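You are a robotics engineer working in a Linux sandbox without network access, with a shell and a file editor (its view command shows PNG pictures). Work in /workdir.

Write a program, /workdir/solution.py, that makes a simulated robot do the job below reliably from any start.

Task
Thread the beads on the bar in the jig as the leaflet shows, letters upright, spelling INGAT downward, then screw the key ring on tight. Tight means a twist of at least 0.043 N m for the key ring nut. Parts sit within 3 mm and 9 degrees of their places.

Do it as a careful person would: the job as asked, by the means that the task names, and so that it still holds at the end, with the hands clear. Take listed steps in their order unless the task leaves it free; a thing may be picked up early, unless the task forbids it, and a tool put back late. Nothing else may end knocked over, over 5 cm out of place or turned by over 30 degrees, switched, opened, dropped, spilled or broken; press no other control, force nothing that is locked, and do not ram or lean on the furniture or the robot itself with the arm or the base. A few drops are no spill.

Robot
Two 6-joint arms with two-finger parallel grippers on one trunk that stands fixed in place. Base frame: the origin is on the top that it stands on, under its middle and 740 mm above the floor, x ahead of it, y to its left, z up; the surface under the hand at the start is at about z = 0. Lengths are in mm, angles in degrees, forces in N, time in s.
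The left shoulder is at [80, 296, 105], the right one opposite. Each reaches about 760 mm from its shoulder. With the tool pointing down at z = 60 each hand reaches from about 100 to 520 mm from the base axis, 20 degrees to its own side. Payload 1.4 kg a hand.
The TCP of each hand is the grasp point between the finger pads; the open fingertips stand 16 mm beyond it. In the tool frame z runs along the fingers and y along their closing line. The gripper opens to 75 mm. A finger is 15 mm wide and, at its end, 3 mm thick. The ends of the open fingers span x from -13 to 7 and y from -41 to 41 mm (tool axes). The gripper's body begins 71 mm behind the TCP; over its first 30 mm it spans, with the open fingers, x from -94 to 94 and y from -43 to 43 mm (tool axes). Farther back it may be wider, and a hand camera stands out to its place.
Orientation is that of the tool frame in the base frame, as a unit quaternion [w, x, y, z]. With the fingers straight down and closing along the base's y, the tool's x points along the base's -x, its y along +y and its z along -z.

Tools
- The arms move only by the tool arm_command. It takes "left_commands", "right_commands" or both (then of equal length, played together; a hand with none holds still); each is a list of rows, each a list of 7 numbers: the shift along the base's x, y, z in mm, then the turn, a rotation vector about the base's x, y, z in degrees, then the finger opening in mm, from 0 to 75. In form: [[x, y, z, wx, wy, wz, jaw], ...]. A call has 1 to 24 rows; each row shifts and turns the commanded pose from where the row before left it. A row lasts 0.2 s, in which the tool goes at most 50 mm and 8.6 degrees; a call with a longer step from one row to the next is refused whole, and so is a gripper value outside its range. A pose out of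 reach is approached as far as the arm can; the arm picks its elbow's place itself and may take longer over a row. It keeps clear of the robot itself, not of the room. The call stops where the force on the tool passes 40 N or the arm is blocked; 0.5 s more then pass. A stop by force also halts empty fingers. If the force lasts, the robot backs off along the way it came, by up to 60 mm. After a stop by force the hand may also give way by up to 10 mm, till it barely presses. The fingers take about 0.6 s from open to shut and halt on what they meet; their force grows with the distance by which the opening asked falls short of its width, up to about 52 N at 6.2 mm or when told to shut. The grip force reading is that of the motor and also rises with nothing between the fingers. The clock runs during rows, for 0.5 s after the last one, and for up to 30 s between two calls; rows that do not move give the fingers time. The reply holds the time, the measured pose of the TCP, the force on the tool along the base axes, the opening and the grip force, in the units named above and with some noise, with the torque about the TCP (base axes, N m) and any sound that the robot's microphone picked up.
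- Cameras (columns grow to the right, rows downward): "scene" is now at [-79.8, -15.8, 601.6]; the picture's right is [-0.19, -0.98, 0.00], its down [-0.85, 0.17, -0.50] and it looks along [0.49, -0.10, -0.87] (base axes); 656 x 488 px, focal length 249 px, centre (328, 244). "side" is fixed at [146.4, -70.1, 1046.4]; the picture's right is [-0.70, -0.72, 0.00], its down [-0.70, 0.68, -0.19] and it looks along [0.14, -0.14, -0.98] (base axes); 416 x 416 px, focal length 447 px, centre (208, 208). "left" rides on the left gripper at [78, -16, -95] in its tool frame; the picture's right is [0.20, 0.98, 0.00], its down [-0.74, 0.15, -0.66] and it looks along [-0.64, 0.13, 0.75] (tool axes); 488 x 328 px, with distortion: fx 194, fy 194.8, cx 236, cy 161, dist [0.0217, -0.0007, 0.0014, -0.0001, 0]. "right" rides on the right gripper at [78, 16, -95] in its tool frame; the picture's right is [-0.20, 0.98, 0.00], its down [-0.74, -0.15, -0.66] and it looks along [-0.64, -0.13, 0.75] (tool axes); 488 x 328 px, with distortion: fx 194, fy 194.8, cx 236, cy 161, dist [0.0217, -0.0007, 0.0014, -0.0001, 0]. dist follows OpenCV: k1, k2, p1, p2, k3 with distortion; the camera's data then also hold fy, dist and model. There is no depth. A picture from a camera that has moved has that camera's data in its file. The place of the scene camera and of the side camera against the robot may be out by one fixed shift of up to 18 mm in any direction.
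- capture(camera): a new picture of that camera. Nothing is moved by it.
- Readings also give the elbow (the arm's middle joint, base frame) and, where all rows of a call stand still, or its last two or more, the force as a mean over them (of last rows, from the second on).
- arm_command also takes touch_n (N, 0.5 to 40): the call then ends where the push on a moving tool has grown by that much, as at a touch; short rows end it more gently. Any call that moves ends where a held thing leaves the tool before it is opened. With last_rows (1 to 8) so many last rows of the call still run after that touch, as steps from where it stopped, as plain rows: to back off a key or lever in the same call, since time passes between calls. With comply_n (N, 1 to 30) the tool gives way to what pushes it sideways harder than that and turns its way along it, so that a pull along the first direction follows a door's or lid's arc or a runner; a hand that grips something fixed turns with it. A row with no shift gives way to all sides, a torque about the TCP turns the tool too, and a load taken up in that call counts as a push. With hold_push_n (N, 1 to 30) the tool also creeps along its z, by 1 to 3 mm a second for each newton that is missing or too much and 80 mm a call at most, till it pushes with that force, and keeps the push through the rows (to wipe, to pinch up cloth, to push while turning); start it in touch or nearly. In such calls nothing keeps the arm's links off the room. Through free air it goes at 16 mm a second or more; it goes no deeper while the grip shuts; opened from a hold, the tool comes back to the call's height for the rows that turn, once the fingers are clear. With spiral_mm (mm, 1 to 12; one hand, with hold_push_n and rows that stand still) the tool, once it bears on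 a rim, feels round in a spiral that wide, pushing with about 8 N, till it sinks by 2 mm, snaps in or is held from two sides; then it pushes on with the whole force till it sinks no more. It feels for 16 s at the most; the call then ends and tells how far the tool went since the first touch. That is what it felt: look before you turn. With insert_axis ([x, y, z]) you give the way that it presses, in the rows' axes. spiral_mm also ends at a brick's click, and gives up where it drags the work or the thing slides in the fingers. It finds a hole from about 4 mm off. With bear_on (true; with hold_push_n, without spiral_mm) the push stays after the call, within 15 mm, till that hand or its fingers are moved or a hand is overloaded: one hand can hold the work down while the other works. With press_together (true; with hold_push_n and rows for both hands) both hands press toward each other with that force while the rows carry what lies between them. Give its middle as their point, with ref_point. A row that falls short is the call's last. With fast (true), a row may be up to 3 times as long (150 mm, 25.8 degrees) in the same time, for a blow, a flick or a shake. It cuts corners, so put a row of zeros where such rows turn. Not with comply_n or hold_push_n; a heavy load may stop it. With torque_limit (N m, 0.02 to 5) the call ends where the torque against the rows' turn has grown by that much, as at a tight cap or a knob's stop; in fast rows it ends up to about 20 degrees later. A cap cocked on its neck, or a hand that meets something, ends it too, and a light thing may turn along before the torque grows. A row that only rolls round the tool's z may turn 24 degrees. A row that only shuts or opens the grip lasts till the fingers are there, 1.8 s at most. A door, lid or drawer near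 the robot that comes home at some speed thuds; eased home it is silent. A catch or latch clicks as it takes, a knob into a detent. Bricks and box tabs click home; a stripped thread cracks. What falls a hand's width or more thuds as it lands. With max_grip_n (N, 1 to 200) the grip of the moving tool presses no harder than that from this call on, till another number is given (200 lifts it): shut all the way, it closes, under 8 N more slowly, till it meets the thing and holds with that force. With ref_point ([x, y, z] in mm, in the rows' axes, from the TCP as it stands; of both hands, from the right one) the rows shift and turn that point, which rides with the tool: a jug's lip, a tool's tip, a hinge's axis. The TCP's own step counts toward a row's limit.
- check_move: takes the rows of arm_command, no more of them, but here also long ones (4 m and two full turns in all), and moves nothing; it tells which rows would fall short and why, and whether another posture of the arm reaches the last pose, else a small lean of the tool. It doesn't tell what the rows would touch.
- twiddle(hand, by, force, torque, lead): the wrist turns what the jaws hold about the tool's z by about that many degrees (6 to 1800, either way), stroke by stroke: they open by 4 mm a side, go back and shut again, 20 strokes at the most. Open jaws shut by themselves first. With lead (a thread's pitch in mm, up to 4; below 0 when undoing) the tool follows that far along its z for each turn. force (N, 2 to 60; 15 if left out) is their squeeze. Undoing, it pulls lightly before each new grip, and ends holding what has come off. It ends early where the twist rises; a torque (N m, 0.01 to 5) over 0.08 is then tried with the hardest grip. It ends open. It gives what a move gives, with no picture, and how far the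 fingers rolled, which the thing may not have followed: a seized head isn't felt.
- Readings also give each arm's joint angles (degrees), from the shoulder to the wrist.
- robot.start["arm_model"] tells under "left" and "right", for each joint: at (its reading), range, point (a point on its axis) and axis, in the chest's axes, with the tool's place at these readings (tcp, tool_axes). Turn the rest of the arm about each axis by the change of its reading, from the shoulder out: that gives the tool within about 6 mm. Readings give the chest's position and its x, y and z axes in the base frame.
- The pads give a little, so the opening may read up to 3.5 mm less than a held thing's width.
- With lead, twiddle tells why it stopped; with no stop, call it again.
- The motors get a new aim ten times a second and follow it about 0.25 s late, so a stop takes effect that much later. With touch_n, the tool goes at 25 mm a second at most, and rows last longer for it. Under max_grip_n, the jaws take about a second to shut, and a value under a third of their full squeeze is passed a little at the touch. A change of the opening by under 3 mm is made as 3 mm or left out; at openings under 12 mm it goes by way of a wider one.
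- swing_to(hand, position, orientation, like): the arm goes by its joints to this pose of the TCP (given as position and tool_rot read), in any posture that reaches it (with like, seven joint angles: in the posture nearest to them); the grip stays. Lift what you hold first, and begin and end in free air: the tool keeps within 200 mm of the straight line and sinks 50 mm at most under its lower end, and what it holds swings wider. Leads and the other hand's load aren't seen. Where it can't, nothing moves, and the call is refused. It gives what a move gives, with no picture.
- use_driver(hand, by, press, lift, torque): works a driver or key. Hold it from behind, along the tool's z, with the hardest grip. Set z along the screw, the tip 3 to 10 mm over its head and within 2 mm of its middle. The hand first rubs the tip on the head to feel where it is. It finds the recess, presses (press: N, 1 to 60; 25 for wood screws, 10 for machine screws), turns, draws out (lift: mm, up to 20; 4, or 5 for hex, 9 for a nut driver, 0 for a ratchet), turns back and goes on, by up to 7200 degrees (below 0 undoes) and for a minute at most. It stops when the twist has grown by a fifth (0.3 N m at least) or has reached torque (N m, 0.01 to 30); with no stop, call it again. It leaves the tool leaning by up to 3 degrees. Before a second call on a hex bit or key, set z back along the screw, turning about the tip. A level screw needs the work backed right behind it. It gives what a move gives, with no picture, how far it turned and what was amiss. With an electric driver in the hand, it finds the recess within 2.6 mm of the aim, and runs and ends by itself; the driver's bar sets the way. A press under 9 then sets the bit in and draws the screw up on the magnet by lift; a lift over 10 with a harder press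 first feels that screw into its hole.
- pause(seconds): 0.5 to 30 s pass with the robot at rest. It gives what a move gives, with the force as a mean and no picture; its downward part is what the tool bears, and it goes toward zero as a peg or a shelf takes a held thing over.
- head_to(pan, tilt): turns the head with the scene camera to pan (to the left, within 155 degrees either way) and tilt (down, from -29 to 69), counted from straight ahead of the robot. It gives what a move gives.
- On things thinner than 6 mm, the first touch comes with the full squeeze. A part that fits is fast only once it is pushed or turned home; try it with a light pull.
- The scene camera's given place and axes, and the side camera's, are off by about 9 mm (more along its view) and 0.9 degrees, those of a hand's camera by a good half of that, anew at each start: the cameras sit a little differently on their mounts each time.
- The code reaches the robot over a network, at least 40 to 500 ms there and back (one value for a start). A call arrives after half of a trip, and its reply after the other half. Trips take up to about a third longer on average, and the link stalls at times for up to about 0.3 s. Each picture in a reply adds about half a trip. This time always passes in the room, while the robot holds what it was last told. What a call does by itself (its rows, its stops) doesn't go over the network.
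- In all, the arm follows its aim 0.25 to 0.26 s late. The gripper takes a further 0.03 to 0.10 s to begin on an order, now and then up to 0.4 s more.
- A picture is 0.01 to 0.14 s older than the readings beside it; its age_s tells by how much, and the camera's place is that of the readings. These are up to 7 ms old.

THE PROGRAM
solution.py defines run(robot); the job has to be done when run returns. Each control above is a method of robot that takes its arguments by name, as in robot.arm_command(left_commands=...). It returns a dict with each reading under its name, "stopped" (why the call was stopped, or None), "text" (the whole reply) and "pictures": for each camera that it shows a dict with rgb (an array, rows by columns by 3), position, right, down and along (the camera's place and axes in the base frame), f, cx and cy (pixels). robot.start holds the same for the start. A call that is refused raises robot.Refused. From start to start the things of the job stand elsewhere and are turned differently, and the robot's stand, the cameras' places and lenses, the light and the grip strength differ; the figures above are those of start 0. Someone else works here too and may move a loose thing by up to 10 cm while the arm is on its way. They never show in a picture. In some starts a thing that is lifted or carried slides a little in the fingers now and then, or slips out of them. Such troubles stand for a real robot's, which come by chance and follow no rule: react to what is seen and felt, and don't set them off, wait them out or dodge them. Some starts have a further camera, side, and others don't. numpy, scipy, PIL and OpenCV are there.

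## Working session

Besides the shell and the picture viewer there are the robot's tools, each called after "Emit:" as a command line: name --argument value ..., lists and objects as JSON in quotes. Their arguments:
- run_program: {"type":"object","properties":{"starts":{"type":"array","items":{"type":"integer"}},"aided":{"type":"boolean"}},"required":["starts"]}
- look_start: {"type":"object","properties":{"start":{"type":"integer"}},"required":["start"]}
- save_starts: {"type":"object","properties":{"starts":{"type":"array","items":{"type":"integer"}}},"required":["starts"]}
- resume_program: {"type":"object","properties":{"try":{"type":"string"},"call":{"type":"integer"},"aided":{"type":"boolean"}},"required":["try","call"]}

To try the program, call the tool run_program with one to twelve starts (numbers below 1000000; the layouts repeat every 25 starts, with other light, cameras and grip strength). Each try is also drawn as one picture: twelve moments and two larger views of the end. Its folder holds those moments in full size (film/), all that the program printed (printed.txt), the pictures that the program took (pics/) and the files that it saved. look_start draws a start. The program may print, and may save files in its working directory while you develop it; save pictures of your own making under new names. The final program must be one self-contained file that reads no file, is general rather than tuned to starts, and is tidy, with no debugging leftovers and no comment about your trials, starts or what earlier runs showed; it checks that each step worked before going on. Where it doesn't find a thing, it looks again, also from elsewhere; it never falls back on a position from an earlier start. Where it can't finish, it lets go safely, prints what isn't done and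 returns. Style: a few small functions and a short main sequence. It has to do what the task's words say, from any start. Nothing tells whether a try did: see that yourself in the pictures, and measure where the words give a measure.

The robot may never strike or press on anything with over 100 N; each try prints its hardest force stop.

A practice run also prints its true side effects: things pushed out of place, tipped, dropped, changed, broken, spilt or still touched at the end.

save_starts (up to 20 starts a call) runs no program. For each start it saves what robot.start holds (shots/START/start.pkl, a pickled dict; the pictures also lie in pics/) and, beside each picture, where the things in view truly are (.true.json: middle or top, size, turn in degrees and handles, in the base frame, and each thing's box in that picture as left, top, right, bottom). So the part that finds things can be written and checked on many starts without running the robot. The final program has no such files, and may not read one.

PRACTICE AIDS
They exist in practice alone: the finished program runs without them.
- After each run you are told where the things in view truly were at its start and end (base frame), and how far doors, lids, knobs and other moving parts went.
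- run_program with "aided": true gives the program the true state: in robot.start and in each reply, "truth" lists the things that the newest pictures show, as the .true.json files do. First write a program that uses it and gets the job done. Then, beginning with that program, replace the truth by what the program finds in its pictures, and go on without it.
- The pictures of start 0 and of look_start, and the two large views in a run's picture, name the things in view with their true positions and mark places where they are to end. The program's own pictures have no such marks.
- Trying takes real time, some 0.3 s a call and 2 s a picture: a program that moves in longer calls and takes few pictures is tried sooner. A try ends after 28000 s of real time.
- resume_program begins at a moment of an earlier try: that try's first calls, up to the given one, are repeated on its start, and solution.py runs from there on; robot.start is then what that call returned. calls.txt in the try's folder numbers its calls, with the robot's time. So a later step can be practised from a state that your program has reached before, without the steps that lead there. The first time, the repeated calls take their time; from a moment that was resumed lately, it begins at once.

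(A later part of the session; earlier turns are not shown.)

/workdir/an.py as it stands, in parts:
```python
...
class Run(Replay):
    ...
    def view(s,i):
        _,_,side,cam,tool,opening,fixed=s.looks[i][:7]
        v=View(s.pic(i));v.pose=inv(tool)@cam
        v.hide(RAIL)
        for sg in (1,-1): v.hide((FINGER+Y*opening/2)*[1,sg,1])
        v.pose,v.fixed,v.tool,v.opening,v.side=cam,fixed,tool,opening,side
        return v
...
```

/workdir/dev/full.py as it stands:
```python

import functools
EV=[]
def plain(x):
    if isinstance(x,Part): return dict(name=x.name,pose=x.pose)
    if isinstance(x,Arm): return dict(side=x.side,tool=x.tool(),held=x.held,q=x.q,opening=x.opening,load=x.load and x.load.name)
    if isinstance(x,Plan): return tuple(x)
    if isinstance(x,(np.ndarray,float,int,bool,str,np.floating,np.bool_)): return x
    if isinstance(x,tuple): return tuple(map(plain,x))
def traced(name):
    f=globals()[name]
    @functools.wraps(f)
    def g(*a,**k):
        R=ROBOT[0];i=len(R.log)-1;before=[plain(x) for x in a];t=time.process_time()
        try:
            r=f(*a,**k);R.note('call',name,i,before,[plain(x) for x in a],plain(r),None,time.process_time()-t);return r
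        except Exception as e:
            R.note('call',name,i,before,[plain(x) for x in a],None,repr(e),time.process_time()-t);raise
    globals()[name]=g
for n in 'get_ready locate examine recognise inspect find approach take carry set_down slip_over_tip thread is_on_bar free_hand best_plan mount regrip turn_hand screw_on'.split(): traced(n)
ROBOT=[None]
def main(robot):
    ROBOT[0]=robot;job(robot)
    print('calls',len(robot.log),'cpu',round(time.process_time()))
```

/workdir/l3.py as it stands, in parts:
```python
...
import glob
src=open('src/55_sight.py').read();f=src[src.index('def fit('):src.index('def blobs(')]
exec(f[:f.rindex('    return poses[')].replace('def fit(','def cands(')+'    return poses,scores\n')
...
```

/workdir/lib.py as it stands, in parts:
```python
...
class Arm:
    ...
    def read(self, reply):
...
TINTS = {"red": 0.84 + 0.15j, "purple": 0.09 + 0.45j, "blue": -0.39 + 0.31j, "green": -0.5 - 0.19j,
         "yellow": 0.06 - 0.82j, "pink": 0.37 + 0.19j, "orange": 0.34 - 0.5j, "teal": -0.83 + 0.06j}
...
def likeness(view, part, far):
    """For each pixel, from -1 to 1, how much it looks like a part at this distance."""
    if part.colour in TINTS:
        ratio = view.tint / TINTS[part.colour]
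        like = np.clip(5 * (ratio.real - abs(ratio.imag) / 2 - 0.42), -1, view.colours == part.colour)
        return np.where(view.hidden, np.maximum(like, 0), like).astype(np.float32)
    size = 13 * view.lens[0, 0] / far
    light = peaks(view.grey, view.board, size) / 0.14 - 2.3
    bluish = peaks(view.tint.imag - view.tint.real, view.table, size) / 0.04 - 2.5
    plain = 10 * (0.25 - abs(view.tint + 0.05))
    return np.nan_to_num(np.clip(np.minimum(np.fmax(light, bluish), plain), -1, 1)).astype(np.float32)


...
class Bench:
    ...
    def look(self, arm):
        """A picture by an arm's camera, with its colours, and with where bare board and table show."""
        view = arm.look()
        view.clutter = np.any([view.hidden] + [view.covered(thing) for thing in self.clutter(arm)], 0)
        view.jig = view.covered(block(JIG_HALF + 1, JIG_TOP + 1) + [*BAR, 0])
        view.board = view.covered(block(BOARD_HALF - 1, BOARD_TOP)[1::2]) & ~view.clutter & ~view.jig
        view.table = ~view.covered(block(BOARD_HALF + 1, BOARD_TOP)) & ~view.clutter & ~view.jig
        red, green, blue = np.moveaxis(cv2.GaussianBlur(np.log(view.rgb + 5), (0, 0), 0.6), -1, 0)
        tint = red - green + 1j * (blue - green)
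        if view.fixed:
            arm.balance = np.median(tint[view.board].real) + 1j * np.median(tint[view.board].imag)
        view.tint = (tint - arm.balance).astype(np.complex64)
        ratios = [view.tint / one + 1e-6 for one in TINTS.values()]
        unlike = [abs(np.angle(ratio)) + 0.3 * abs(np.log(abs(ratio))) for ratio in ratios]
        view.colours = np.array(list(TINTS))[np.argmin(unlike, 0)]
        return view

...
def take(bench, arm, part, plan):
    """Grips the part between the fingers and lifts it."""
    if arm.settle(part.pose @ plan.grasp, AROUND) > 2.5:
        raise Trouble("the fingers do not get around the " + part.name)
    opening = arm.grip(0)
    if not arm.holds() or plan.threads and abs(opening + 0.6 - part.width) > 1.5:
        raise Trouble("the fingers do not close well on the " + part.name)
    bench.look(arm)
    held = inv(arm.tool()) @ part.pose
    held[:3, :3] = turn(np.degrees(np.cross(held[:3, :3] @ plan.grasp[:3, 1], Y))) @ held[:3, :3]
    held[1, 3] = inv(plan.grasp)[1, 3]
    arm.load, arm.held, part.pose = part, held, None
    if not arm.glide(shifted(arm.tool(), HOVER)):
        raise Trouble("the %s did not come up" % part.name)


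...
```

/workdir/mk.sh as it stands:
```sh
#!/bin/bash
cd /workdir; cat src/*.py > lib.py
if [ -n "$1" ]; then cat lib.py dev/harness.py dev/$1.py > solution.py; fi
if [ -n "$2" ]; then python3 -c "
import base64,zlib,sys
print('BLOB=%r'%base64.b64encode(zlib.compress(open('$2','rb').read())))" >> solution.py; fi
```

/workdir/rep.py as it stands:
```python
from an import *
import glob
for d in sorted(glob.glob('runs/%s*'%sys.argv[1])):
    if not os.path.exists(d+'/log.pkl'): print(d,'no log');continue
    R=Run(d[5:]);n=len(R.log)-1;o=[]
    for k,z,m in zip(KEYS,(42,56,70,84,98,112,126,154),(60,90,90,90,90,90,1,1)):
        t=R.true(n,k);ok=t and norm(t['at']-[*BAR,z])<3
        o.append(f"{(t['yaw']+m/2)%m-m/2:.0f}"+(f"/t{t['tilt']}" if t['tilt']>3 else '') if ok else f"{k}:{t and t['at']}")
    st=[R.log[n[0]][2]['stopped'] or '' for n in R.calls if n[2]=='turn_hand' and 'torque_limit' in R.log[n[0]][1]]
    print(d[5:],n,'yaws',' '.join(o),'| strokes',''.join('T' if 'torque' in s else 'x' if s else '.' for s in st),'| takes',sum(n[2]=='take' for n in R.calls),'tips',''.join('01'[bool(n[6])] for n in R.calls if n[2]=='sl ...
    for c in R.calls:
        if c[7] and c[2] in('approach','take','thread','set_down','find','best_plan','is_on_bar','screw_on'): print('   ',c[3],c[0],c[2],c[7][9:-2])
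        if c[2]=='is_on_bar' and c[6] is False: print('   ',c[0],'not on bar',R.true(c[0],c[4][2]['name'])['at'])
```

Emit:
run_program --starts '[138,139,140,141,142,144,145,146,147,148,149,150]' --aided true

```text
start 138: the program ran to its end; ended at 1448 s after 417 calls; force stops 0; side effects: none; picture: runs/043_start138/film.png
truly, at the start (base frame, mm): red flower bead middle [453.0, -339.0, 15.0], turned -26.0 degrees; purple letter bead middle [402.0, -129.0, 15.0], turned 108.0 degrees; blue letter bead middle [390.0, -287.0, 15.0], turned 45.0 degrees; green letter bead middle [320.0, -276.0, 15.0], turned 148.0 degrees; yellow letter bead middle [279.0, 42.0, 15.0], turned 34.0 degrees; pink letter bead middle [550.0, -216.0, 15.0], turned 178.0 degrees; white round bead middle [183.0, -120.0, 15.0], turned -137.0 degrees; key ring nut middle [562.0, -338.0, 15.0], turned 138.0 degrees; charm bar middle [354.0, -205.0, 76.0], turned -45.0 degrees; teal letter bead middle [513.0, -272.0, 15.0], turned -55.0 degrees; bead board middle [368.0, -191.0, 15.0], turned -45.0 degrees; orange letter bead middle [336.0, -88.0, 15.0], turned -48.0 degrees; bead charm leaflet middle [623.0, -74.0, 133.0], turned -38.0 degrees
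truly, at the end (base frame, mm): red flower bead middle [354.0, -206.0, 42.0], turned -44.0 degrees; purple letter bead middle [354.0, -206.0, 56.0], turned 134.0 degrees; blue letter bead middle [354.0, -205.0, 70.0], turned 43.0 degrees; green letter bead middle [353.0, -205.0, 84.0], turned -138.0 degrees; yellow letter bead middle [353.0, -205.0, 98.0], turned 41.0 degrees; pink letter bead middle [353.0, -205.0, 112.0], turned -139.0 degrees; white round bead middle [353.0, -205.0, 126.0], turned -143.0 degrees; key ring nut middle [354.0, -205.0, 154.0], turned -168.0 degrees; charm bar middle [354.0, -205.0, 76.0], turned -48.0 degrees; bead board middle [368.0, -191.0, 15.0], turned -45.0 degrees; orange letter bead middle [336.0, -88.0, 15.0], turned -48.0 degrees; teal letter bead middle [513.0, -272.0, 15.0], turned -55.0 degrees
The beads are on the bar and the key ring is tight.
calls 418 cpu 398

start 139: the simulator could not run this start; take another

start 140: the program ran to its end; ended at 1382 s after 436 calls; force stops 0; side effects: none; picture: runs/043_start140/film.png
truly, at the start (base frame, mm): red flower bead middle [428.0, -334.0, 15.0], turned -104.0 degrees; purple letter bead middle [342.0, -62.0, 15.0], turned -162.0 degrees; blue letter bead middle [528.0, -247.0, 15.0], turned -127.0 degrees; green letter bead middle [138.0, 21.0, 15.0], turned 44.0 degrees; yellow letter bead middle [339.0, -257.0, 15.0], turned -157.0 degrees; pink letter bead middle [383.0, -106.0, 15.0], turned 160.0 degrees; white round bead middle [254.0, 40.0, 15.0], turned 26.0 degrees; key ring nut middle [585.0, -310.0, 7.0], turned 138.0 degrees; teal letter bead middle [477.0, -237.0, 15.0], turned -55.0 degrees; charm bar middle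 [318.0, -170.0, 76.0], turned -45.0 degrees; bead board middle [332.0, -156.0, 15.0], turned -45.0 degrees; orange letter bead middle [301.0, -53.0, 15.0], turned -48.0 degrees; bead charm leaflet middle [542.0, -23.0, 133.0], turned -46.0 degrees
truly, at the end (base frame, mm): red flower bead middle [319.0, -170.0, 42.0], turned -105.0 degrees; purple letter bead middle [318.0, -170.0, 56.0], turned -137.0 degrees; blue letter bead middle [318.0, -170.0, 70.0], turned -137.0 degrees; green letter bead middle [318.0, -170.0, 84.0], turned -46.0 degrees; yellow letter bead middle [318.0, -170.0, 98.0], turned -136.0 degrees; pink letter bead middle [319.0, -170.0, 112.0], turned 134.0 degrees; white round bead middle [318.0, -170.0, 126.0], turned 28.0 degrees; key ring nut middle [318.0, -170.0, 154.0], turned -168.0 degrees; charm bar middle [318.0, -170.0, 76.0], turned -47.0 degrees; bead board middle [332.0, -156.0, 15.0], turned -45.0 degrees; orange letter bead middle [301.0, -53.0, 15.0], turned -48.0 degrees; teal letter bead middle [477.0, -237.0, 15.0], turned -55.0 degrees
The beads are on the bar and the key ring is tight.
calls 437 cpu 352

start 141: the simulator could not run this start; take another

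start 142: the simulator could not run this start; take another

start 144: the simulator could not run this start; take another

start 145: the simulator could not run this start; take another

start 146: the program ran to its end; ended at 1229 s after 370 calls; force stops 0; side effects: none; picture: runs/043_start146/film.png
truly, at the start (base frame, mm): red flower bead middle [544.0, -378.0, 15.0], turned 35.0 degrees; purple letter bead middle [326.0, -145.0, 15.0], turned 125.0 degrees; blue letter bead middle [572.0, -276.0, 15.0], turned -59.0 degrees; green letter bead middle [256.0, -42.0, 15.0], turned 139.0 degrees; yellow letter bead middle [222.0, -144.0, 15.0], turned -110.0 degrees; pink letter bead middle [388.0, -146.0, 15.0], turned 173.0 degrees; white round bead middle [417.0, -262.0, 15.0], turned -141.0 degrees; key ring nut middle [583.0, -326.0, 15.0], turned -142.0 degrees; charm bar middle [354.0, -205.0, 76.0], turned -45.0 degrees; bead board middle [368.0, -191.0, 15.0], turned -45.0 degrees; teal letter bead middle [513.0, -272.0, 15.0], turned -55.0 degrees; orange letter bead middle [336.0, -88.0, 15.0], turned -48.0 degrees; bead charm leaflet middle [505.0, 19.0, 133.0], turned -42.0 degrees
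truly, at the end (base frame, mm): purple letter bead middle [354.0, -205.0, 56.0], turned -140.0 degrees; blue letter bead middle [354.0, -205.0, 70.0], turned -49.0 degrees; green letter bead middle [354.0, -206.0, 84.0], turned 132.0 degrees; yellow letter bead middle [353.0, -206.0, 98.0], turned -137.0 degrees; pink letter bead middle [354.0, -206.0, 112.0], turned -138.0 degrees; white round bead middle [353.0, -206.0, 126.0], turned -136.0 degrees; key ring nut middle [354.0, -205.0, 154.0], turned 10.0 degrees; charm bar middle [354.0, -205.0, 76.0], turned -48.0 degrees; bead board middle [368.0, -191.0, 15.0], turned -45.0 degrees; bead charm leaflet middle [505.0, 19.0, 133.0], turned -42.0 degrees; teal letter bead middle [513.0, -272.0, 15.0], turned -55.0 degrees; orange letter bead middle [336.0, -88.0, 15.0], turned -48.0 degrees
The beads are on the bar and the key ring is tight.
calls 371 cpu 349

start 147: the program ran to its end; ended at 1324 s after 403 calls; force stops 0; side effects: none; picture: runs/043_start147/film.png
truly, at the start (base frame, mm): red flower bead middle [499.0, -368.0, 15.0], turned 177.0 degrees; purple letter bead middle [324.0, -93.0, 15.0], turned -86.0 degrees; blue letter bead middle [130.0, -135.0, 7.0], turned 135.0 degrees; green letter bead middle [206.0, -180.0, 15.0], turned 154.0 degrees; yellow letter bead middle [378.0, -245.0, 15.0], turned -130.0 degrees; pink letter bead middle [111.0, -39.0, 15.0], turned -160.0 degrees; white round bead middle [161.0, 32.0, 15.0], turned -162.0 degrees; key ring nut middle [293.0, -124.0, 15.0], turned 133.0 degrees; teal letter bead middle [477.0, -237.0, 15.0], turned -55.0 degrees; charm bar middle [318.0, -170.0, 76.0], turned -45.0 degrees; bead board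 middle [332.0, -156.0, 15.0], turned -45.0 degrees; orange letter bead middle [301.0, -53.0, 15.0], turned -48.0 degrees; bead charm leaflet middle [520.0, 51.0, 133.0], turned -43.0 degrees
truly, at the end (base frame, mm): red flower bead middle [319.0, -170.0, 42.0], turned -167.0 degrees; purple letter bead middle [318.0, -170.0, 56.0], turned -47.0 degrees; blue letter bead middle [318.0, -170.0, 70.0], turned 132.0 degrees; green letter bead middle [318.0, -170.0, 84.0], turned 132.0 degrees; yellow letter bead middle [318.0, -170.0, 98.0], turned -138.0 degrees; pink letter bead middle [318.0, -170.0, 112.0], turned 132.0 degrees; white round bead middle [318.0, -170.0, 126.0], turned -160.0 degrees; key ring nut middle [318.0, -170.0, 154.0], turned -167.0 degrees; charm bar middle [318.0, -170.0, 76.0], turned -48.0 degrees; bead board middle [332.0, -156.0, 15.0], turned -45.0 degrees; bead charm leaflet middle [520.0, 51.0, 133.0], turned -43.0 degrees; orange letter bead middle [301.0, -53.0, 15.0], turned -48.0 degrees; teal letter bead middle [477.0, -237.0, 15.0], turned -55.0 degrees
The beads are on the bar and the key ring is tight.
calls 404 cpu 356

start 148: the simulator could not run this start; take another

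start 149: the program ran to its end; ended at 1463 s after 437 calls; force stops 0; side effects: none; picture: runs/043_start149/film.png
truly, at the start (base frame, mm): red flower bead middle [332.0, -332.0, 15.0], turned -108.0 degrees; purple letter bead middle [222.0, -293.0, 7.0], turned 63.0 degrees; blue letter bead middle [438.0, -319.0, 15.0], turned -139.0 degrees; green letter bead middle [255.0, -322.0, 7.0], turned 47.0 degrees; yellow letter bead middle [317.0, -301.0, 15.0], turned -58.0 degrees; pink letter bead middle [443.0, -205.0, 15.0], turned -22.0 degrees; white round bead middle [388.0, -346.0, 15.0], turned 24.0 degrees; key ring nut middle [345.0, -122.0, 15.0], turned -136.0 degrees; charm bar middle [318.0, -240.0, 76.0], turned -45.0 degrees; teal letter bead middle [477.0, -308.0, 15.0], turned -55.0 degrees; bead board middle [332.0, -226.0, 15.0], turned -45.0 degrees; orange letter bead middle [301.0, -124.0, 15.0], turned -48.0 degrees; bead charm leaflet middle [534.0, -55.0, 133.0], turned -48.0 degrees
truly, at the end (base frame, mm): red flower bead middle [318.0, -241.0, 42.0], turned -57.0 degrees; purple letter bead middle [318.0, -240.0, 56.0], turned 40.0 degrees; blue letter bead middle [318.0, -240.0, 70.0], turned -138.0 degrees; green letter bead middle [319.0, -241.0, 84.0], turned 46.0 degrees; yellow letter bead middle [319.0, -241.0, 98.0], turned 131.0 degrees; pink letter bead middle [319.0, -240.0, 112.0], turned -49.0 degrees; white round bead middle [319.0, -240.0, 126.0], turned 25.0 degrees; key ring nut middle [319.0, -240.0, 154.0], turned 162.0 degrees; charm bar middle [319.0, -240.0, 76.0], turned -48.0 degrees; bead board middle [333.0, -226.0, 15.0], turned -45.0 degrees; orange letter bead middle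 [301.0, -124.0, 15.0], turned -48.0 degrees; teal letter bead middle [478.0, -308.0, 15.0], turned -55.0 degrees; bead charm leaflet middle [534.0, -55.0, 133.0], turned -48.0 degrees
Trying again: the key ring did not come up.
The beads are on the bar and the key ring is tight.
calls 438 cpu 378

start 150: the program ran to its end; ended at 1601 s after 468 calls; force stops 0; side effects: none; picture: runs/043_start150/film.png
truly, at the start (base frame, mm): red flower bead middle [401.0, -309.0, 15.0], turned -172.0 degrees; purple letter bead middle [253.0, -38.0, 15.0], turned 131.0 degrees; blue letter bead middle [463.0, -197.0, 15.0], turned 58.0 degrees; green letter bead middle [202.0, -274.0, 7.0], turned 47.0 degrees; yellow letter bead middle [513.0, -246.0, 15.0], turned 58.0 degrees; pink letter bead middle [358.0, -171.0, 15.0], turned 133.0 degrees; white round bead middle [72.0, -70.0, 8.0], turned -133.0 degrees; key ring nut middle [459.0, -478.0, 15.0], turned 126.0 degrees; charm bar middle [318.0, -240.0, 76.0], turned -45.0 degrees; teal letter bead middle [477.0, -308.0, 15.0], turned -55.0 degrees; bead board middle [332.0, -226.0, 15.0], turned -45.0 degrees; orange letter bead middle [301.0, -124.0, 15.0], turned -48.0 degrees; bead charm leaflet middle [556.0, -69.0, 133.0], turned -42.0 degrees
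truly, at the end (base frame, mm): red flower bead middle [319.0, -240.0, 42.0], turned -176.0 degrees; purple letter bead middle [318.0, -241.0, 56.0], turned 130.0 degrees; blue letter bead middle [318.0, -240.0, 70.0], turned 41.0 degrees; green letter bead middle [318.0, -241.0, 84.0], turned 39.0 degrees; yellow letter bead middle [318.0, -241.0, 98.0], turned 40.0 degrees; pink letter bead middle [318.0, -241.0, 112.0], turned 131.0 degrees; white round bead middle [318.0, -241.0, 126.0], turned -157.0 degrees; key ring nut middle [318.0, -241.0, 154.0], turned -165.0 degrees; charm bar middle [318.0, -240.0, 76.0], turned -48.0 degrees; bead board middle [332.0, -226.0, 15.0], turned -45.0 degrees; orange letter bead middle [301.0, -124.0, 15.0], turned -48.0 degrees; teal letter bead middle [477.0, -308.0, 15.0], turned -55.0 degrees
The beads are on the bar and the key ring is tight.
calls 469 cpu 384
```

```bash
cd /workdir; python3 rep.py 043; for d in runs/043_start{139,141,142,144,145,148} runs/042_start{143,136} runs/040_start126; do echo $d $(ls $d 2>&1 | tr '\n' ' ') $(ls $d/pics 2>/dev/null | wc -l) $(tail -1 $d/calls.txt 2>/dev/null); done; ls -la --time-style=full-iso -d runs/043*; free -m; dmesg 2>/dev/null | tail -5
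```

```text
043_start138 417 yaws 1 -1 -2 -3 -4 -4 0 0 | strokes ............TT | takes 10 tips 11111111
runs/043_start139 no log
043_start140 436 yaws 0 -2 -2 -1 -1 -1 0 0 | strokes ............TT | takes 10 tips 11111111
runs/043_start141 no log
runs/043_start142 no log
runs/043_start144 no log
runs/043_start145 no log
043_start146 370 yaws -3 -5 -4 -3 -2 -3 0 0 | strokes ............TT | takes 9 tips 11111111
043_start147 403 yaws -2 -2 -3 -3 -3 -3 0 0 | strokes ............TT | takes 10 tips 11111111
runs/043_start148 no log
043_start149 437 yaws -12 -5 -3 1 -4 -4 0 0 | strokes ............TT | takes 11 tips 11111111
    273 277 take the key ring did not come up
043_start150 468 yaws -11 -5 -4 -6 -5 -4 0/t180 0 | strokes ............TT | takes 12 tips 11111111
runs/043_start139 pics printed.txt solution.py 80
runs/043_start141 pics printed.txt solution.py 78
runs/043_start142 pics printed.txt solution.py 100
runs/043_start144 pics printed.txt solution.py 88
runs/043_start145 pics printed.txt solution.py 96
runs/043_start148 pics printed.txt solution.py 92
runs/042_start143 ls: cannot access 'runs/042_start143': No such file or directory 0
runs/042_start136 ls: cannot access 'runs/042_start136': No such file or directory 0
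runs/040_start126 ls: cannot access 'runs/040_start126': No such file or directory 0
drwxr-xr-x 4 agent agent 4096 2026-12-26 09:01:34.682304577 +0000 runs/043_start138
drwxr-xr-x 4 agent agent 4096 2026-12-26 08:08:34.202170429 +0000 runs/043_start139
drwxr-xr-x 4 agent agent 4096 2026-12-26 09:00:10.538301028 +0000 runs/043_start140
drwxr-xr-x 4 agent agent 4096 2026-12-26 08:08:41.294170729 +0000 runs/043_start141
drwxr-xr-x 4 agent agent 4096 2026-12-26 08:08:26.874170120 +0000 runs/043_start142
drwxr-xr-x 4 agent agent 4096 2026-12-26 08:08:41.706170746 +0000 runs/043_start144
drwxr-xr-x 4 agent agent 4096 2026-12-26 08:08:33.634611904 +0000 runs/043_start145
drwxr-xr-x 4 agent agent 4096 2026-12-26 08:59:22.478299001 +0000 runs/043_start146
drwxr-xr-x 4 agent agent 4096 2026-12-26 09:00:51.198302743 +0000 runs/043_start147
drwxr-xr-x 4 agent agent 4096 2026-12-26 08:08:26.770170116 +0000 runs/043_start148
drwxr-xr-x 4 agent agent 4096 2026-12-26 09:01:32.790304497 +0000 runs/043_start149
drwxr-xr-x 4 agent agent 4096 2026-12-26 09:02:53.266307891 +0000 runs/043_start150
               total        used        free      shared  buff/cache   available
Mem:            3984         411        3330          13         476        3572
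Swap:              0           0           0
```

```bash
cd /workdir && cat > ed.py <<'E'
def sub(f,a,b):
    f='src/'+f+'.py';s=open(f).read();assert s.count(a)==1,(f,a,s.count(a));open(f,'w').write(s.replace(a,b))
E
python3 - <<'E'
from ed import sub
sub('60_bench',"view.colours = np.array(list(TINTS))[np.argmin(unlike, 0)]","view.colours = np.uint8(np.argmin(unlike, 0))")
sub('55_sight',"""        like = np.clip(5 * (ratio.real - abs(ratio.imag) / 2 - 0.42), -1, view.colours == part.colour)
""","""        nearest = view.colours == list(TINTS).index(part.colour)
        like = np.clip(5 * (ratio.real - abs(ratio.imag) / 2 - 0.42), -1, nearest)
""")
sub('80_handle',"arm.load, arm.held, part.pose = part, held, None","arm.load, arm.held, part.pose, part.sightings = part, held, None, []")
s=open('dev/full.py').read()
s=s.replace("round(time.process_time()))","round(time.process_time()),'MB',__import__('resource').getrusage(0).ru_maxrss//1024)")
open('dev/full.py','w').write(s)
E
grep -n "colours" *.py | grep -v "^lib.py\|^solution.py" | cut -c1-160; ./mk.sh full; python3 lint.py
```

```text
once: []
attrs never read set()
undefined {'trouble'}
1556 lines; >120: [] >110: 15
blank runs []
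```

Emit:
run_program --starts '[139,141,142,144]' --aided true

```text
start 139: the program ran to its end; ended at 1485 s after 558 calls; force stops 0; side effects: none; picture: runs/044_start139/film.png
truly, at the start (base frame, mm): red flower bead middle [476.0, -288.0, 15.0], turned -21.0 degrees; purple letter bead middle [170.0, -175.0, 7.0], turned 106.0 degrees; blue letter bead middle [254.0, -210.0, 15.0], turned -118.0 degrees; green letter bead middle [471.0, -109.0, 7.0], turned -64.0 degrees; yellow letter bead middle [427.0, -344.0, 15.0], turned -3.0 degrees; pink letter bead middle [383.0, -197.0, 15.0], turned 123.0 degrees; white round bead middle [234.0, -121.0, 15.0], turned -60.0 degrees; key ring nut middle [460.0, -159.0, 15.0], turned -71.0 degrees; teal letter bead middle [477.0, -237.0, 15.0], turned -55.0 degrees; charm bar middle [318.0, -170.0, 76.0], turned -45.0 degrees; bead board middle [332.0, -156.0, 15.0], turned -45.0 degrees; orange letter bead middle [301.0, -53.0, 15.0], turned -48.0 degrees; bead charm leaflet middle [509.0, 31.0, 133.0], turned -46.0 degrees
truly, at the end (base frame, mm): red flower bead middle [319.0, -170.0, 42.0], turned -47.0 degrees; purple letter bead middle [318.0, -169.0, 56.0], turned 132.0 degrees; blue letter bead middle [318.0, -169.0, 70.0], turned -48.0 degrees; green letter bead middle [318.0, -169.0, 84.0], turned -49.0 degrees; yellow letter bead middle [318.0, -170.0, 98.0], turned 43.0 degrees; pink letter bead middle [318.0, -170.0, 112.0], turned -137.0 degrees; white round bead middle [318.0, -170.0, 126.0], turned -67.0 degrees; key ring nut middle [318.0, -170.0, 154.0], turned -171.0 degrees; charm bar middle [318.0, -170.0, 76.0], turned -47.0 degrees; bead board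 middle [332.0, -156.0, 15.0], turned -45.0 degrees; orange letter bead middle [301.0, -53.0, 15.0], turned -48.0 degrees; bead charm leaflet middle [509.0, 31.0, 133.0], turned -46.0 degrees; teal letter bead middle [477.0, -237.0, 15.0], turned -55.0 degrees
Trying again: the fingers do not get around the purple bead.
Trying again: the fingers do not get around the purple bead.
Trying again: the purple bead does not lie still.
The beads are on the bar and the key ring is tight.
calls 559 cpu 274 MB 326

start 141: the program ran to its end; ended at 1245 s after 499 calls; force stops 0; side effects: none; picture: runs/044_start141/film.png
truly, at the start (base frame, mm): red flower bead middle [141.0, -33.0, 15.0], turned 126.0 degrees; purple letter bead middle [436.0, 220.0, 15.0], turned -7.0 degrees; blue letter bead middle [373.0, 13.0, 15.0], turned -62.0 degrees; green letter bead middle [349.0, 134.0, 15.0], turned -33.0 degrees; yellow letter bead middle [396.0, 225.0, 15.0], turned 24.0 degrees; pink letter bead middle [251.0, 81.0, 15.0], turned 151.0 degrees; white round bead middle [495.0, 43.0, 7.0], turned 109.0 degrees; key ring nut middle [60.0, -100.0, 15.0], turned 15.0 degrees; orange letter bead middle [407.0, 88.0, 15.0], turned -138.0 degrees; teal letter bead middle [223.0, -88.0, 15.0], turned -145.0 degrees; charm bar middle [290.0, 71.0, 76.0], turned -135.0 degrees; bead board middle [304.0, 57.0, 15.0], turned -135.0 degrees; bead charm leaflet middle [551.0, -89.0, 133.0], turned -129.0 degrees
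truly, at the end (base frame, mm): red flower bead middle [295.0, 65.0, 42.0], turned 161.0 degrees; purple letter bead middle [296.0, 66.0, 56.0], turned -47.0 degrees; blue letter bead middle [295.0, 65.0, 70.0], turned -46.0 degrees; green letter bead middle [295.0, 65.0, 84.0], turned -46.0 degrees; yellow letter bead middle [296.0, 65.0, 98.0], turned 43.0 degrees; pink letter bead middle [296.0, 65.0, 112.0], turned 130.0 degrees; white round bead middle [296.0, 65.0, 126.0], turned 115.0 degrees; key ring nut middle [296.0, 65.0, 154.0], turned -46.0 degrees; teal letter bead middle [230.0, -95.0, 15.0], turned -144.0 degrees; charm bar middle [296.0, 65.0, 76.0], turned -137.0 degrees; bead board middle [310.0, 51.0, 15.0], turned -134.0 degrees; orange letter bead middle [412.0, 84.0, 15.0], turned -137.0 degrees
Trying again: the fingers do not get around the pink bead.
The beads are on the bar and the key ring is tight.
calls 500 cpu 238 MB 280

start 142: the program ran to its end; ended at 1130 s after 405 calls; force stops 0; side effects: none; picture: runs/044_start142/film.png
truly, at the start (base frame, mm): red flower bead middle [420.0, -232.0, 15.0], turned 170.0 degrees; purple letter bead middle [194.0, -200.0, 15.0], turned 131.0 degrees; blue letter bead middle [412.0, -422.0, 15.0], turned 53.0 degrees; green letter bead middle [334.0, -315.0, 15.0], turned -114.0 degrees; yellow letter bead middle [150.0, -148.0, 15.0], turned -137.0 degrees; pink letter bead middle [319.0, -88.0, 15.0], turned -60.0 degrees; white round bead middle [286.0, -57.0, 15.0], turned -68.0 degrees; key ring nut middle [238.0, -259.0, 15.0], turned 105.0 degrees; teal letter bead middle [442.0, -272.0, 15.0], turned -55.0 degrees; charm bar middle [283.0, -205.0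, 76.0], turned -45.0 degrees; bead board middle [297.0, -191.0, 15.0], turned -45.0 degrees; orange letter bead middle [265.0, -88.0, 15.0], turned -48.0 degrees; bead charm leaflet middle [524.0, -12.0, 133.0], turned -46.0 degrees
truly, at the end (base frame, mm): red flower bead middle [283.0, -205.0, 42.0], turned -166.0 degrees; purple letter bead middle [283.0, -206.0, 56.0], turned -133.0 degrees; blue letter bead middle [283.0, -206.0, 70.0], turned 47.0 degrees; green letter bead middle [283.0, -205.0, 84.0], turned -141.0 degrees; yellow letter bead middle [283.0, -206.0, 98.0], turned -139.0 degrees; pink letter bead middle [283.0, -206.0, 112.0], turned -49.0 degrees; white round bead middle [283.0, -206.0, 126.0], turned -81.0 degrees; key ring nut middle [283.0, -205.0, 154.0], turned -155.0 degrees; charm bar middle [283.0, -205.0, 76.0], turned -48.0 degrees; bead board middle [297.0, -191.0, 15.0], turned -45.0 degrees; teal letter bead middle [442.0, -272.0, 15.0], turned -55.0 degrees; orange letter bead middle [265.0, -88.0, 15.0], turned -48.0 degrees; bead charm leaflet middle [524.0, -12.0, 133.0], turned -46.0 degrees
The beads are on the bar and the key ring is tight.
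calls 406 cpu 177 MB 266

start 144: the program ran to its end; ended at 1227 s after 412 calls; force stops 0; side effects: none; picture: runs/044_start144/film.png
truly, at the start (base frame, mm): red flower bead middle [429.0, -124.0, 15.0], turned 110.0 degrees; purple letter bead middle [319.0, -153.0, 15.0], turned 132.0 degrees; blue letter bead middle [512.0, -359.0, 15.0], turned -166.0 degrees; green letter bead middle [165.0, -13.0, 15.0], turned -60.0 degrees; yellow letter bead middle [201.0, -71.0, 15.0], turned 141.0 degrees; pink letter bead middle [479.0, -226.0, 15.0], turned -127.0 degrees; white round bead middle [235.0, -169.0, 7.0], turned -44.0 degrees; key ring nut middle [407.0, -289.0, 15.0], turned 27.0 degrees; teal letter bead middle [513.0, -202.0, 15.0], turned -55.0 degrees; charm bar middle [354.0, -134.0, 76.0], turned -45.0 degrees; bead board middle [368.0, -120.0, 15.0], turned -45.0 degrees; orange letter bead middle [336.0, -18.0, 15.0], turned -48.0 degrees; bead charm leaflet middle [592.0, 61.0, 133.0], turned -44.0 degrees
truly, at the end (base frame, mm): red flower bead middle [353.0, -135.0, 42.0], turned 128.0 degrees; purple letter bead middle [353.0, -135.0, 56.0], turned 134.0 degrees; blue letter bead middle [353.0, -135.0, 70.0], turned -133.0 degrees; green letter bead middle [353.0, -135.0, 84.0], turned -48.0 degrees; yellow letter bead middle [353.0, -134.0, 98.0], turned 135.0 degrees; pink letter bead middle [353.0, -135.0, 112.0], turned -137.0 degrees; white round bead middle [353.0, -135.0, 126.0], turned -51.0 degrees; key ring nut middle [354.0, -134.0, 154.0], turned -165.0 degrees; charm bar middle [354.0, -134.0, 76.0], turned -47.0 degrees; bead board middle [368.0, -120.0, 15.0], turned -45.0 degrees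; teal letter bead middle [513.0, -202.0, 15.0], turned -55.0 degrees
Trying again: the purple bead has moved.
The beads are on the bar and the key ring is tight.
calls 413 cpu 182 MB 267
```

```bash
cd /workdir && python3 rep.py 044; cat an.py | head -70; cat t21.py t22.py
```

```text
044_start139 558 yaws -2 -3 -3 -4 -2 -2 0 0 | strokes ............TT | takes 15 tips 11111111
    57 69 take the fingers do not get around the purple bead
    85 97 take the fingers do not get around the purple bead
044_start141 499 yaws -5 -3 -2 -2 -3 -6 0/t180 0 | strokes ............TT | takes 12 tips 101111111
    186 198 take the fingers do not get around the pink bead
044_start142 405 yaws -1 2 2 -6 -4 -4 0 0 | strokes ............TT | takes 10 tips 11111111
044_start144 412 yaws -7 -1 2 -3 0 -2 0 0 | strokes ............TT | takes 10 tips 11111111
    54 57 approach the purple bead has moved
exec(open('/workdir/lib.py').read())
from tools import *
import os,time,sys
np.set_printoptions(precision=1,suppress=True,linewidth=200)
KEYS=['red','purple','blue','green','yellow','pink','white','key','orange','teal']
class Run(Replay):
    def __init__(s,run):
        super().__init__(run);s.name=run;s.T=[];T={}
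        for i,(n,k,r) in enumerate(s.log):
            if r.get('truth'): T=dict(T,**{t['name']:dict(t,i=i) for t in r['truth']})
            s.T.append(T)
        s.calls=[n for n in s.notes if n[1]=='call'];s.looks={n[0]:n for n in s.notes if n[1]=='look'}
    def B(s,i):
        b=s.T[i]['bead board'];return inv(pose(spin(Z,b['yaw']),[*b['centre'][:2],0]))
    def true(s,i,name):
        t=[t for n,t in s.T[i].items() if n.split()[0]==name.split()[0]]
        if not t: return None
        t=t[0];return dict(at=apply(s.B(i),np.array(t['centre'])),yaw=(t['yaw']-s.T[i]['bead board']['yaw']),tilt=t['tilt'],age=i-t['i'])
    def view(s,i):
        _,_,side,cam,tool,opening,fixed=s.looks[i][:7]
        v=View(s.pic(i));v.pose=inv(tool)@cam
        v.hide(RAIL)
        for sg in (1,-1): v.hide((FINGER+Y*opening/2)*[1,sg,1])
        v.pose,v.fixed,v.tool,v.opening,v.side=cam,fixed,tool,opening,side
        return v
    def err(s,i,name,P):
        t=s.true(i,name)
        if P is None or t is None: return 'none'
        c=apply(P,Z*12.3*(name=='key ring'));tilt=np.degrees(np.arccos(np.clip(P[2,2],-1,1)))
        m={'red':60,'key':180}.get(name.split()[0],90)
        yaw=(np.degrees(np.arctan2(P[1,0],P[0,0]))-t['yaw']+m/2)%m-m/2
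        return f"e{c-t['at']} tilt {tilt:.0f}/{t['tilt']} dyaw {yaw:.0f}"+(f" age{t['age']}" if t['age'] else '')
    def show(s,lo=0,hi=1e9,only=None):
        for n in s.calls:
            i,_,f,i0,before,after,r,exc,cpu=n
            if not lo<=i<=hi or only and f not in only: continue
            part=[x for x in after if isinstance(x,dict) and 'name' in x];arm=[x for x in after if isinstance(x,dict) and 'side' in x]
            fx='' if i not in s.looks else ('F' if s.looks[i][6] else 'u')
            o=f'{i0}-{i}{fx} {f} '
            if f=='recognise': o+=f"{part[0]['name']} {r[0]:.1f} {r[1][:3,3]} "+s.err(i,part[0]['name'],r[1])
            elif f=='best_plan': o+=f"ease {r[0]:.1f} threads {r[4]} jaw {r[2]}" if r else ''
            elif f in('carry','slip_over_tip','take') and arm[0]['load']:
                a=arm[0];t=s.true(i,a['load']);o+=f"{r} jaw {a['opening']} held {a['held'][:3,3]} "+s.err(i,a['load'],a['tool']@a['held'])+f" true {t['at']-[*BAR,0]}"
            elif part and f in('examine','locate','find','approach','inspect','is_on_bar'): o+=f"{part[0]['name']} {r} {part[0]['pose'][:3,3] if part[0]['pose'] is not None else ''} "+s.err(i,part[0]['name'],part[0]['pose'])
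            elif f=='stroke': o+=f"{r} jaw {arm[0]['opening']}"
            print(o,exc or '')
    def crop(s,i,at=None,half=50,k=3):
        v=s.view(i);im=v.rgb.astype(np.uint8)
        if at is None: return im
        c=v.pixels(at).round().astype(int);im=np.pad(im,((200,200),(200,200),(0,0)));c=np.clip(c,-100,[580,420])+200
        return up(im[c[1]-half:c[1]+half,c[0]-half:c[0]+half],k)
SPEC=dict(zip(KEYS,CHARM+SPARES))
PARTS={k:Part(*s) for k,s in SPEC.items()}
def bench_of(R):
    if 'bench' not in R.__dict__: R.bench=Bench(R)
    return R.bench
def full_view(R,i):
    b=bench_of(R);b.threaded=sum(1 for n in R.calls if n[2]==('thread' if R.name<'026' else 'bring_on_bar' if R.name<'037' else 'mount') and not n[7] and n[0]<i)
    v=R.view(i);a=[x for x in b.arms if x.side==v.side][0];a.balance=0
    if not v.fixed:
        js=[j for j in R.looks if j<i and R.looks[j][6] and R.looks[j][2]==v.side]
        if js: a.balance=full_view(R,js[-1]).balance
    a.look=lambda:v;v=b.look(a);v.balance=a.balance;return v
def zoom(v,img,at,half=32,k=4):
    c=np.clip(v.pixels(at).round().astype(int),-100,[580,420])+200
    if img.ndim==2: img=np.dstack([np.clip(127+127*img,0,255)]*3)
    im=np.pad(img.astype(np.uint8),((200,200),(200,200),(0,0)))
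    return up(im[c[1]-half:c[1]+half,c[0]-half:c[0]+half],k)
if __name__=='__main__':
    a=sys.argv;Run(a[1]).show(int(a[2]) if a[2:] else 0,int(a[3]) if a[3:] else 1e9,a[4].split(',') if a[4:] else None)
from an import *
R=Run(sys.argv[1]);last={}
for i,T in enumerate(R.T):
    for n in ('bead board',)+tuple(x for x in T if x.split()[0] in sys.argv[2:]):
        if n in T:
            c=np.r_[T[n]['centre'],T[n]['yaw']]
            if n not in last or abs(c-last[n]).max()>2: print(i,n,c,R.log[i][0],R.log[i][2].get('stopped'));last[n]=c
from an import *
R=Run(sys.argv[1])
for i in map(int,sys.argv[2:]):
    n,k,r=R.log[i];s='right' if 'right_commands' in k else 'left'
    print(i,n,len(k.get(s+'_commands',[])),r.get(s+'_position'),r.get(s+'_joint angles'),r.get('stopped'),[l for l in r['text'].split('\n') if not l.split(':')[0] in r and l.strip()][:3])
```

```bash
cd /workdir && export OMP_NUM_THREADS=1; python3 t21.py 044_start141 pink; python3 an.py 044_start141 170 215 examine,best_plan,approach,take,find | cut -c1-170; echo; python3 t21.py 044_start139 purple;  python3 an.py 044_start139 40 150 examine,best_plan,approach,take,find | cut -c1-170
```

```text
0 bead board [ 304.   57.   15. -135.] start None
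0 pink letter bead [251.  81.  15. 151.] start None
187 bead board [ 309.   52.   15. -134.] arm_command None
187 pink letter bead [256.  76.  15. 152.] arm_command None
225 pink letter bead [256.  75.  56. 152.] arm_command None
226 pink letter bead [343. 163.  80. 136.] arm_command None
227 pink letter bead [424. 216.  50. 124.] arm_command None
229 pink letter bead [427. 216.  19. 124.] arm_command None
231 pink letter bead [424. 216.  15. 124.] arm_command None
232 pink letter bead [427. 217.  16. 124.] arm_command None
248 pink letter bead [427. 216.  54. 125.] arm_command None
249 pink letter bead [304.  64. 170. 136.] arm_command None
250 pink letter bead [294.  68. 161. 136.] arm_command None
252 pink letter bead [295.  63. 158. 136.] arm_command None
254 pink letter bead [296.  64. 153. 135.] arm_command None
259 pink letter bead [295.  64. 144. 135.] arm_command None
260 pink letter bead [295.  64. 141. 136.] arm_command None
263 pink letter bead [296.  65. 112. 133.] arm_command None
395 pink letter bead [296.  65. 112. 130.] arm_command None
179-179F examine pink bead True [ 19.8 -54.8  15. ] e[-0.7 -0.4 -0. ] tilt 0/0 dyaw 1 
182-182F examine pink bead True [ 19.8 -54.6  15. ] e[-0.7 -0.1  0. ] tilt 0/0 dyaw 0 
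177-182F find pink bead None [ 19.8 -54.6  15. ] e[-0.7 -0.1  0. ] tilt 0/0 dyaw 0 
182-182F best_plan ease 2.7 threads False jaw 27.0 
184-184F examine pink bead True [ 19.8 -54.9  15. ] e[-0.7 -0.4 -0. ] tilt 0/0 dyaw 2 
186-186u examine pink bead True [ 19.9 -54.9  15. ] e[-0.6 -0.4 -0. ] tilt 0/0 dyaw 0 
182-186u approach pink bead True [ 19.9 -54.9  15. ] e[-0.6 -0.4 -0. ] tilt 0/0 dyaw 0 
186-198 take  Trouble('the fingers do not get around the pink bead')
203-203F examine pink bead True [ 19.8 -54.8  15. ] e[-0.4  0.7  0. ] tilt 0/0 dyaw 1 
205-205F examine pink bead True [ 19.7 -54.8  15. ] e[-0.5  0.7  0. ] tilt 0/0 dyaw 3 
200-205F find pink bead None [ 19.7 -54.8  15. ] e[-0.5  0.7  0. ] tilt 0/0 dyaw 3 
205-205F best_plan ease 7.8 threads False jaw 26.892152828770552 
208-208u examine pink bead True [ 19.5 -54.5  15. ] e[-0.7  1.  -0. ] tilt 0/0 dyaw 2 
210-210u examine pink bead True [ 19.2 -54.4  15. ] e[-1.   1.1  0. ] tilt 0/0 dyaw 1 
205-210u approach pink bead True [ 19.2 -54.4  15. ] e[-1.   1.1  0. ] tilt 0/0 dyaw 1 

0 bead board [ 332. -156.   15.  -45.] start None
0 purple letter bead [ 170. -175.    7.  106.] start None
158 purple letter bead [ 170. -175.   46.  107.] arm_command None
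159 purple letter bead [ 312. -280.   87.  114.] arm_command None
160 purple letter bead [ 358. -300.   56.  114.] arm_command None
162 purple letter bead [ 357. -300.   21.  114.] arm_command None
164 purple letter bead [ 357. -300.   15.  115.] arm_command None
179 purple letter bead [ 358. -300.   54.  114.] arm_command None
180 purple letter bead [ 320. -169.  163.  135.] arm_command None
182 purple letter bead [ 320. -170.  157.  135.] arm_command None
184 purple letter bead [ 318. -170.  152.  135.] arm_command None
187 purple letter bead [ 319. -170.  146.  134.] arm_command None
188 purple letter bead [ 319. -169.  140.  134.] arm_command None
189 purple letter bead [ 318. -169.   56.  134.] arm_command None
453 purple letter bead [ 317. -169.   56.  131.] arm_command None
543 purple letter bead [ 318. -169.   56.  134.] arm_command None
553 purple letter bead [ 318. -170.   56.  130.] arm_command stopped in row 5 (right hand): the torque grew by the amount asked; the commanded pose is now the measured one
50-50F examine purple bead True [-101.4 -128.1    7. ] e[-0.2 -0.1  0. ] tilt 0/0 dyaw -1 
53-53F examine purple bead True [-101.3 -128.     7. ] e[-0.2 -0.1  0. ] tilt 0/0 dyaw -0 
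47-53F find purple bead None [-101.3 -128.     7. ] e[-0.2 -0.1  0. ] tilt 0/0 dyaw -0 
53-53F best_plan ease 3.5 threads True jaw 27.0 
55-55F examine purple bead True [-101.4 -128.1    7. ] e[-0.2 -0.1  0. ] tilt 0/0 dyaw -1 
57-57F examine purple bead True [-101.4 -128.     7. ] e[-0.2 -0.   0. ] tilt 0/0 dyaw -0 
53-57F approach purple bead True [-101.4 -128.     7. ] e[-0.2 -0.   0. ] tilt 0/0 dyaw -0 
57-69 take  Trouble('the fingers do not get around the purple bead')
73-73F examine purple bead True [-101.4 -128.3    7. ] e[-1.   0.4 -0. ] tilt 0/0 dyaw -1 
75-75F examine purple bead True [-101.2 -128.2    7. ] e[-0.8  0.5 -0. ] tilt 0/0 dyaw 2 
71-75F find purple bead None [-101.2 -128.2    7. ] e[-0.8  0.5 -0. ] tilt 0/0 dyaw 2 
75-75F best_plan ease 5.1 threads False jaw 27.0 
78-78F examine purple bead True [-101.1 -128.2    7. ] e[-0.7  0.5 -0. ] tilt 0/0 dyaw -0 
80-80F examine purple bead True [-101.1 -128.2    7. ] e[-0.7  0.4 -0. ] tilt 180/0 dyaw -1 
75-81 approach purple bead False [-101.1 -128.2    7. ] e[-0.7  0.4 -0. ] tilt 180/0 dyaw -1 
81-81 best_plan ease 3.6 threads False jaw 27.0 
83-83F examine purple bead True [-101.1 -128.3    7. ] e[-0.6  0.4 -0. ] tilt 180/0 dyaw 2 
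85-85F examine purple bead True [-101.1 -128.2    7. ] e[-0.6  0.5  0. ] tilt 180/0 dyaw -0 
81-85F approach purple bead True [-101.1 -128.2    7. ] e[-0.6  0.5  0. ] tilt 180/0 dyaw -0 
85-97 take  Trouble('the fingers do not get around the purple bead')
125-125F examine purple bead True [-101.5 -127.6    7. ] e[-1.1  1.1 -0. ] tilt 0/0 dyaw 2 
128-128F examine purple bead True [-101.4 -127.9    7. ] e[-1.   0.8  0. ] tilt 0/0 dyaw 1 
123-128F find purple bead None [-101.4 -127.9    7. ] e[-1.   0.8  0. ] tilt 0/0 dyaw 1 
128-128F best_plan ease 8.0 threads False jaw 24.42906147541492 
131-131F examine purple bead True [-101.2 -128.1    7. ] e[-0.8  0.6  0. ] tilt 180/0 dyaw 1 
128-132 approach purple bead False [-101.2 -128.1    7. ] e[-0.8  0.6  0. ] tilt 180/0 dyaw 1 
132-132 best_plan ease 2.2 threads False jaw 24.335208657560205 
134-134F examine purple bead True [-101.3 -127.8    7. ] e[-0.9  0.9 -0. ] tilt 0/0 dyaw 3 
132-135 approach purple bead False [-101.3 -127.8    7. ] e[-0.9  0.9 -0. ] tilt 0/0 dyaw 3 
135-135 best_plan ease 2.4 threads False jaw 27.0 
137-137F examine purple bead True [-101.2 -127.8    7. ] e[-0.8  0.9  0. ] tilt 0/0 dyaw 3 
139-139F examine purple bead True [-101.2 -127.9    7. ] e[-0.8  0.8 -0. ] tilt 180/0 dyaw 3 
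135-140 approach purple bead False [-101.2 -127.9    7. ] e[-0.8  0.8 -0. ] tilt 180/0 dyaw 3 
148-148F examine purple bead True [-101.4 -128.1    7. ] e[-1.   0.6 -0. ] tilt 0/0 dyaw 2 
150-150F examine purple bead True [-101.3 -128.1    7. ] e[-0.8  0.6 -0. ] tilt 0/0 dyaw 1 
145-150F find purple bead None [-101.3 -128.1    7. ] e[-0.8  0.6 -0. ] tilt 0/0 dyaw 1 
150-150F best_plan ease 8.0 threads False jaw 26.830497757209915 
```

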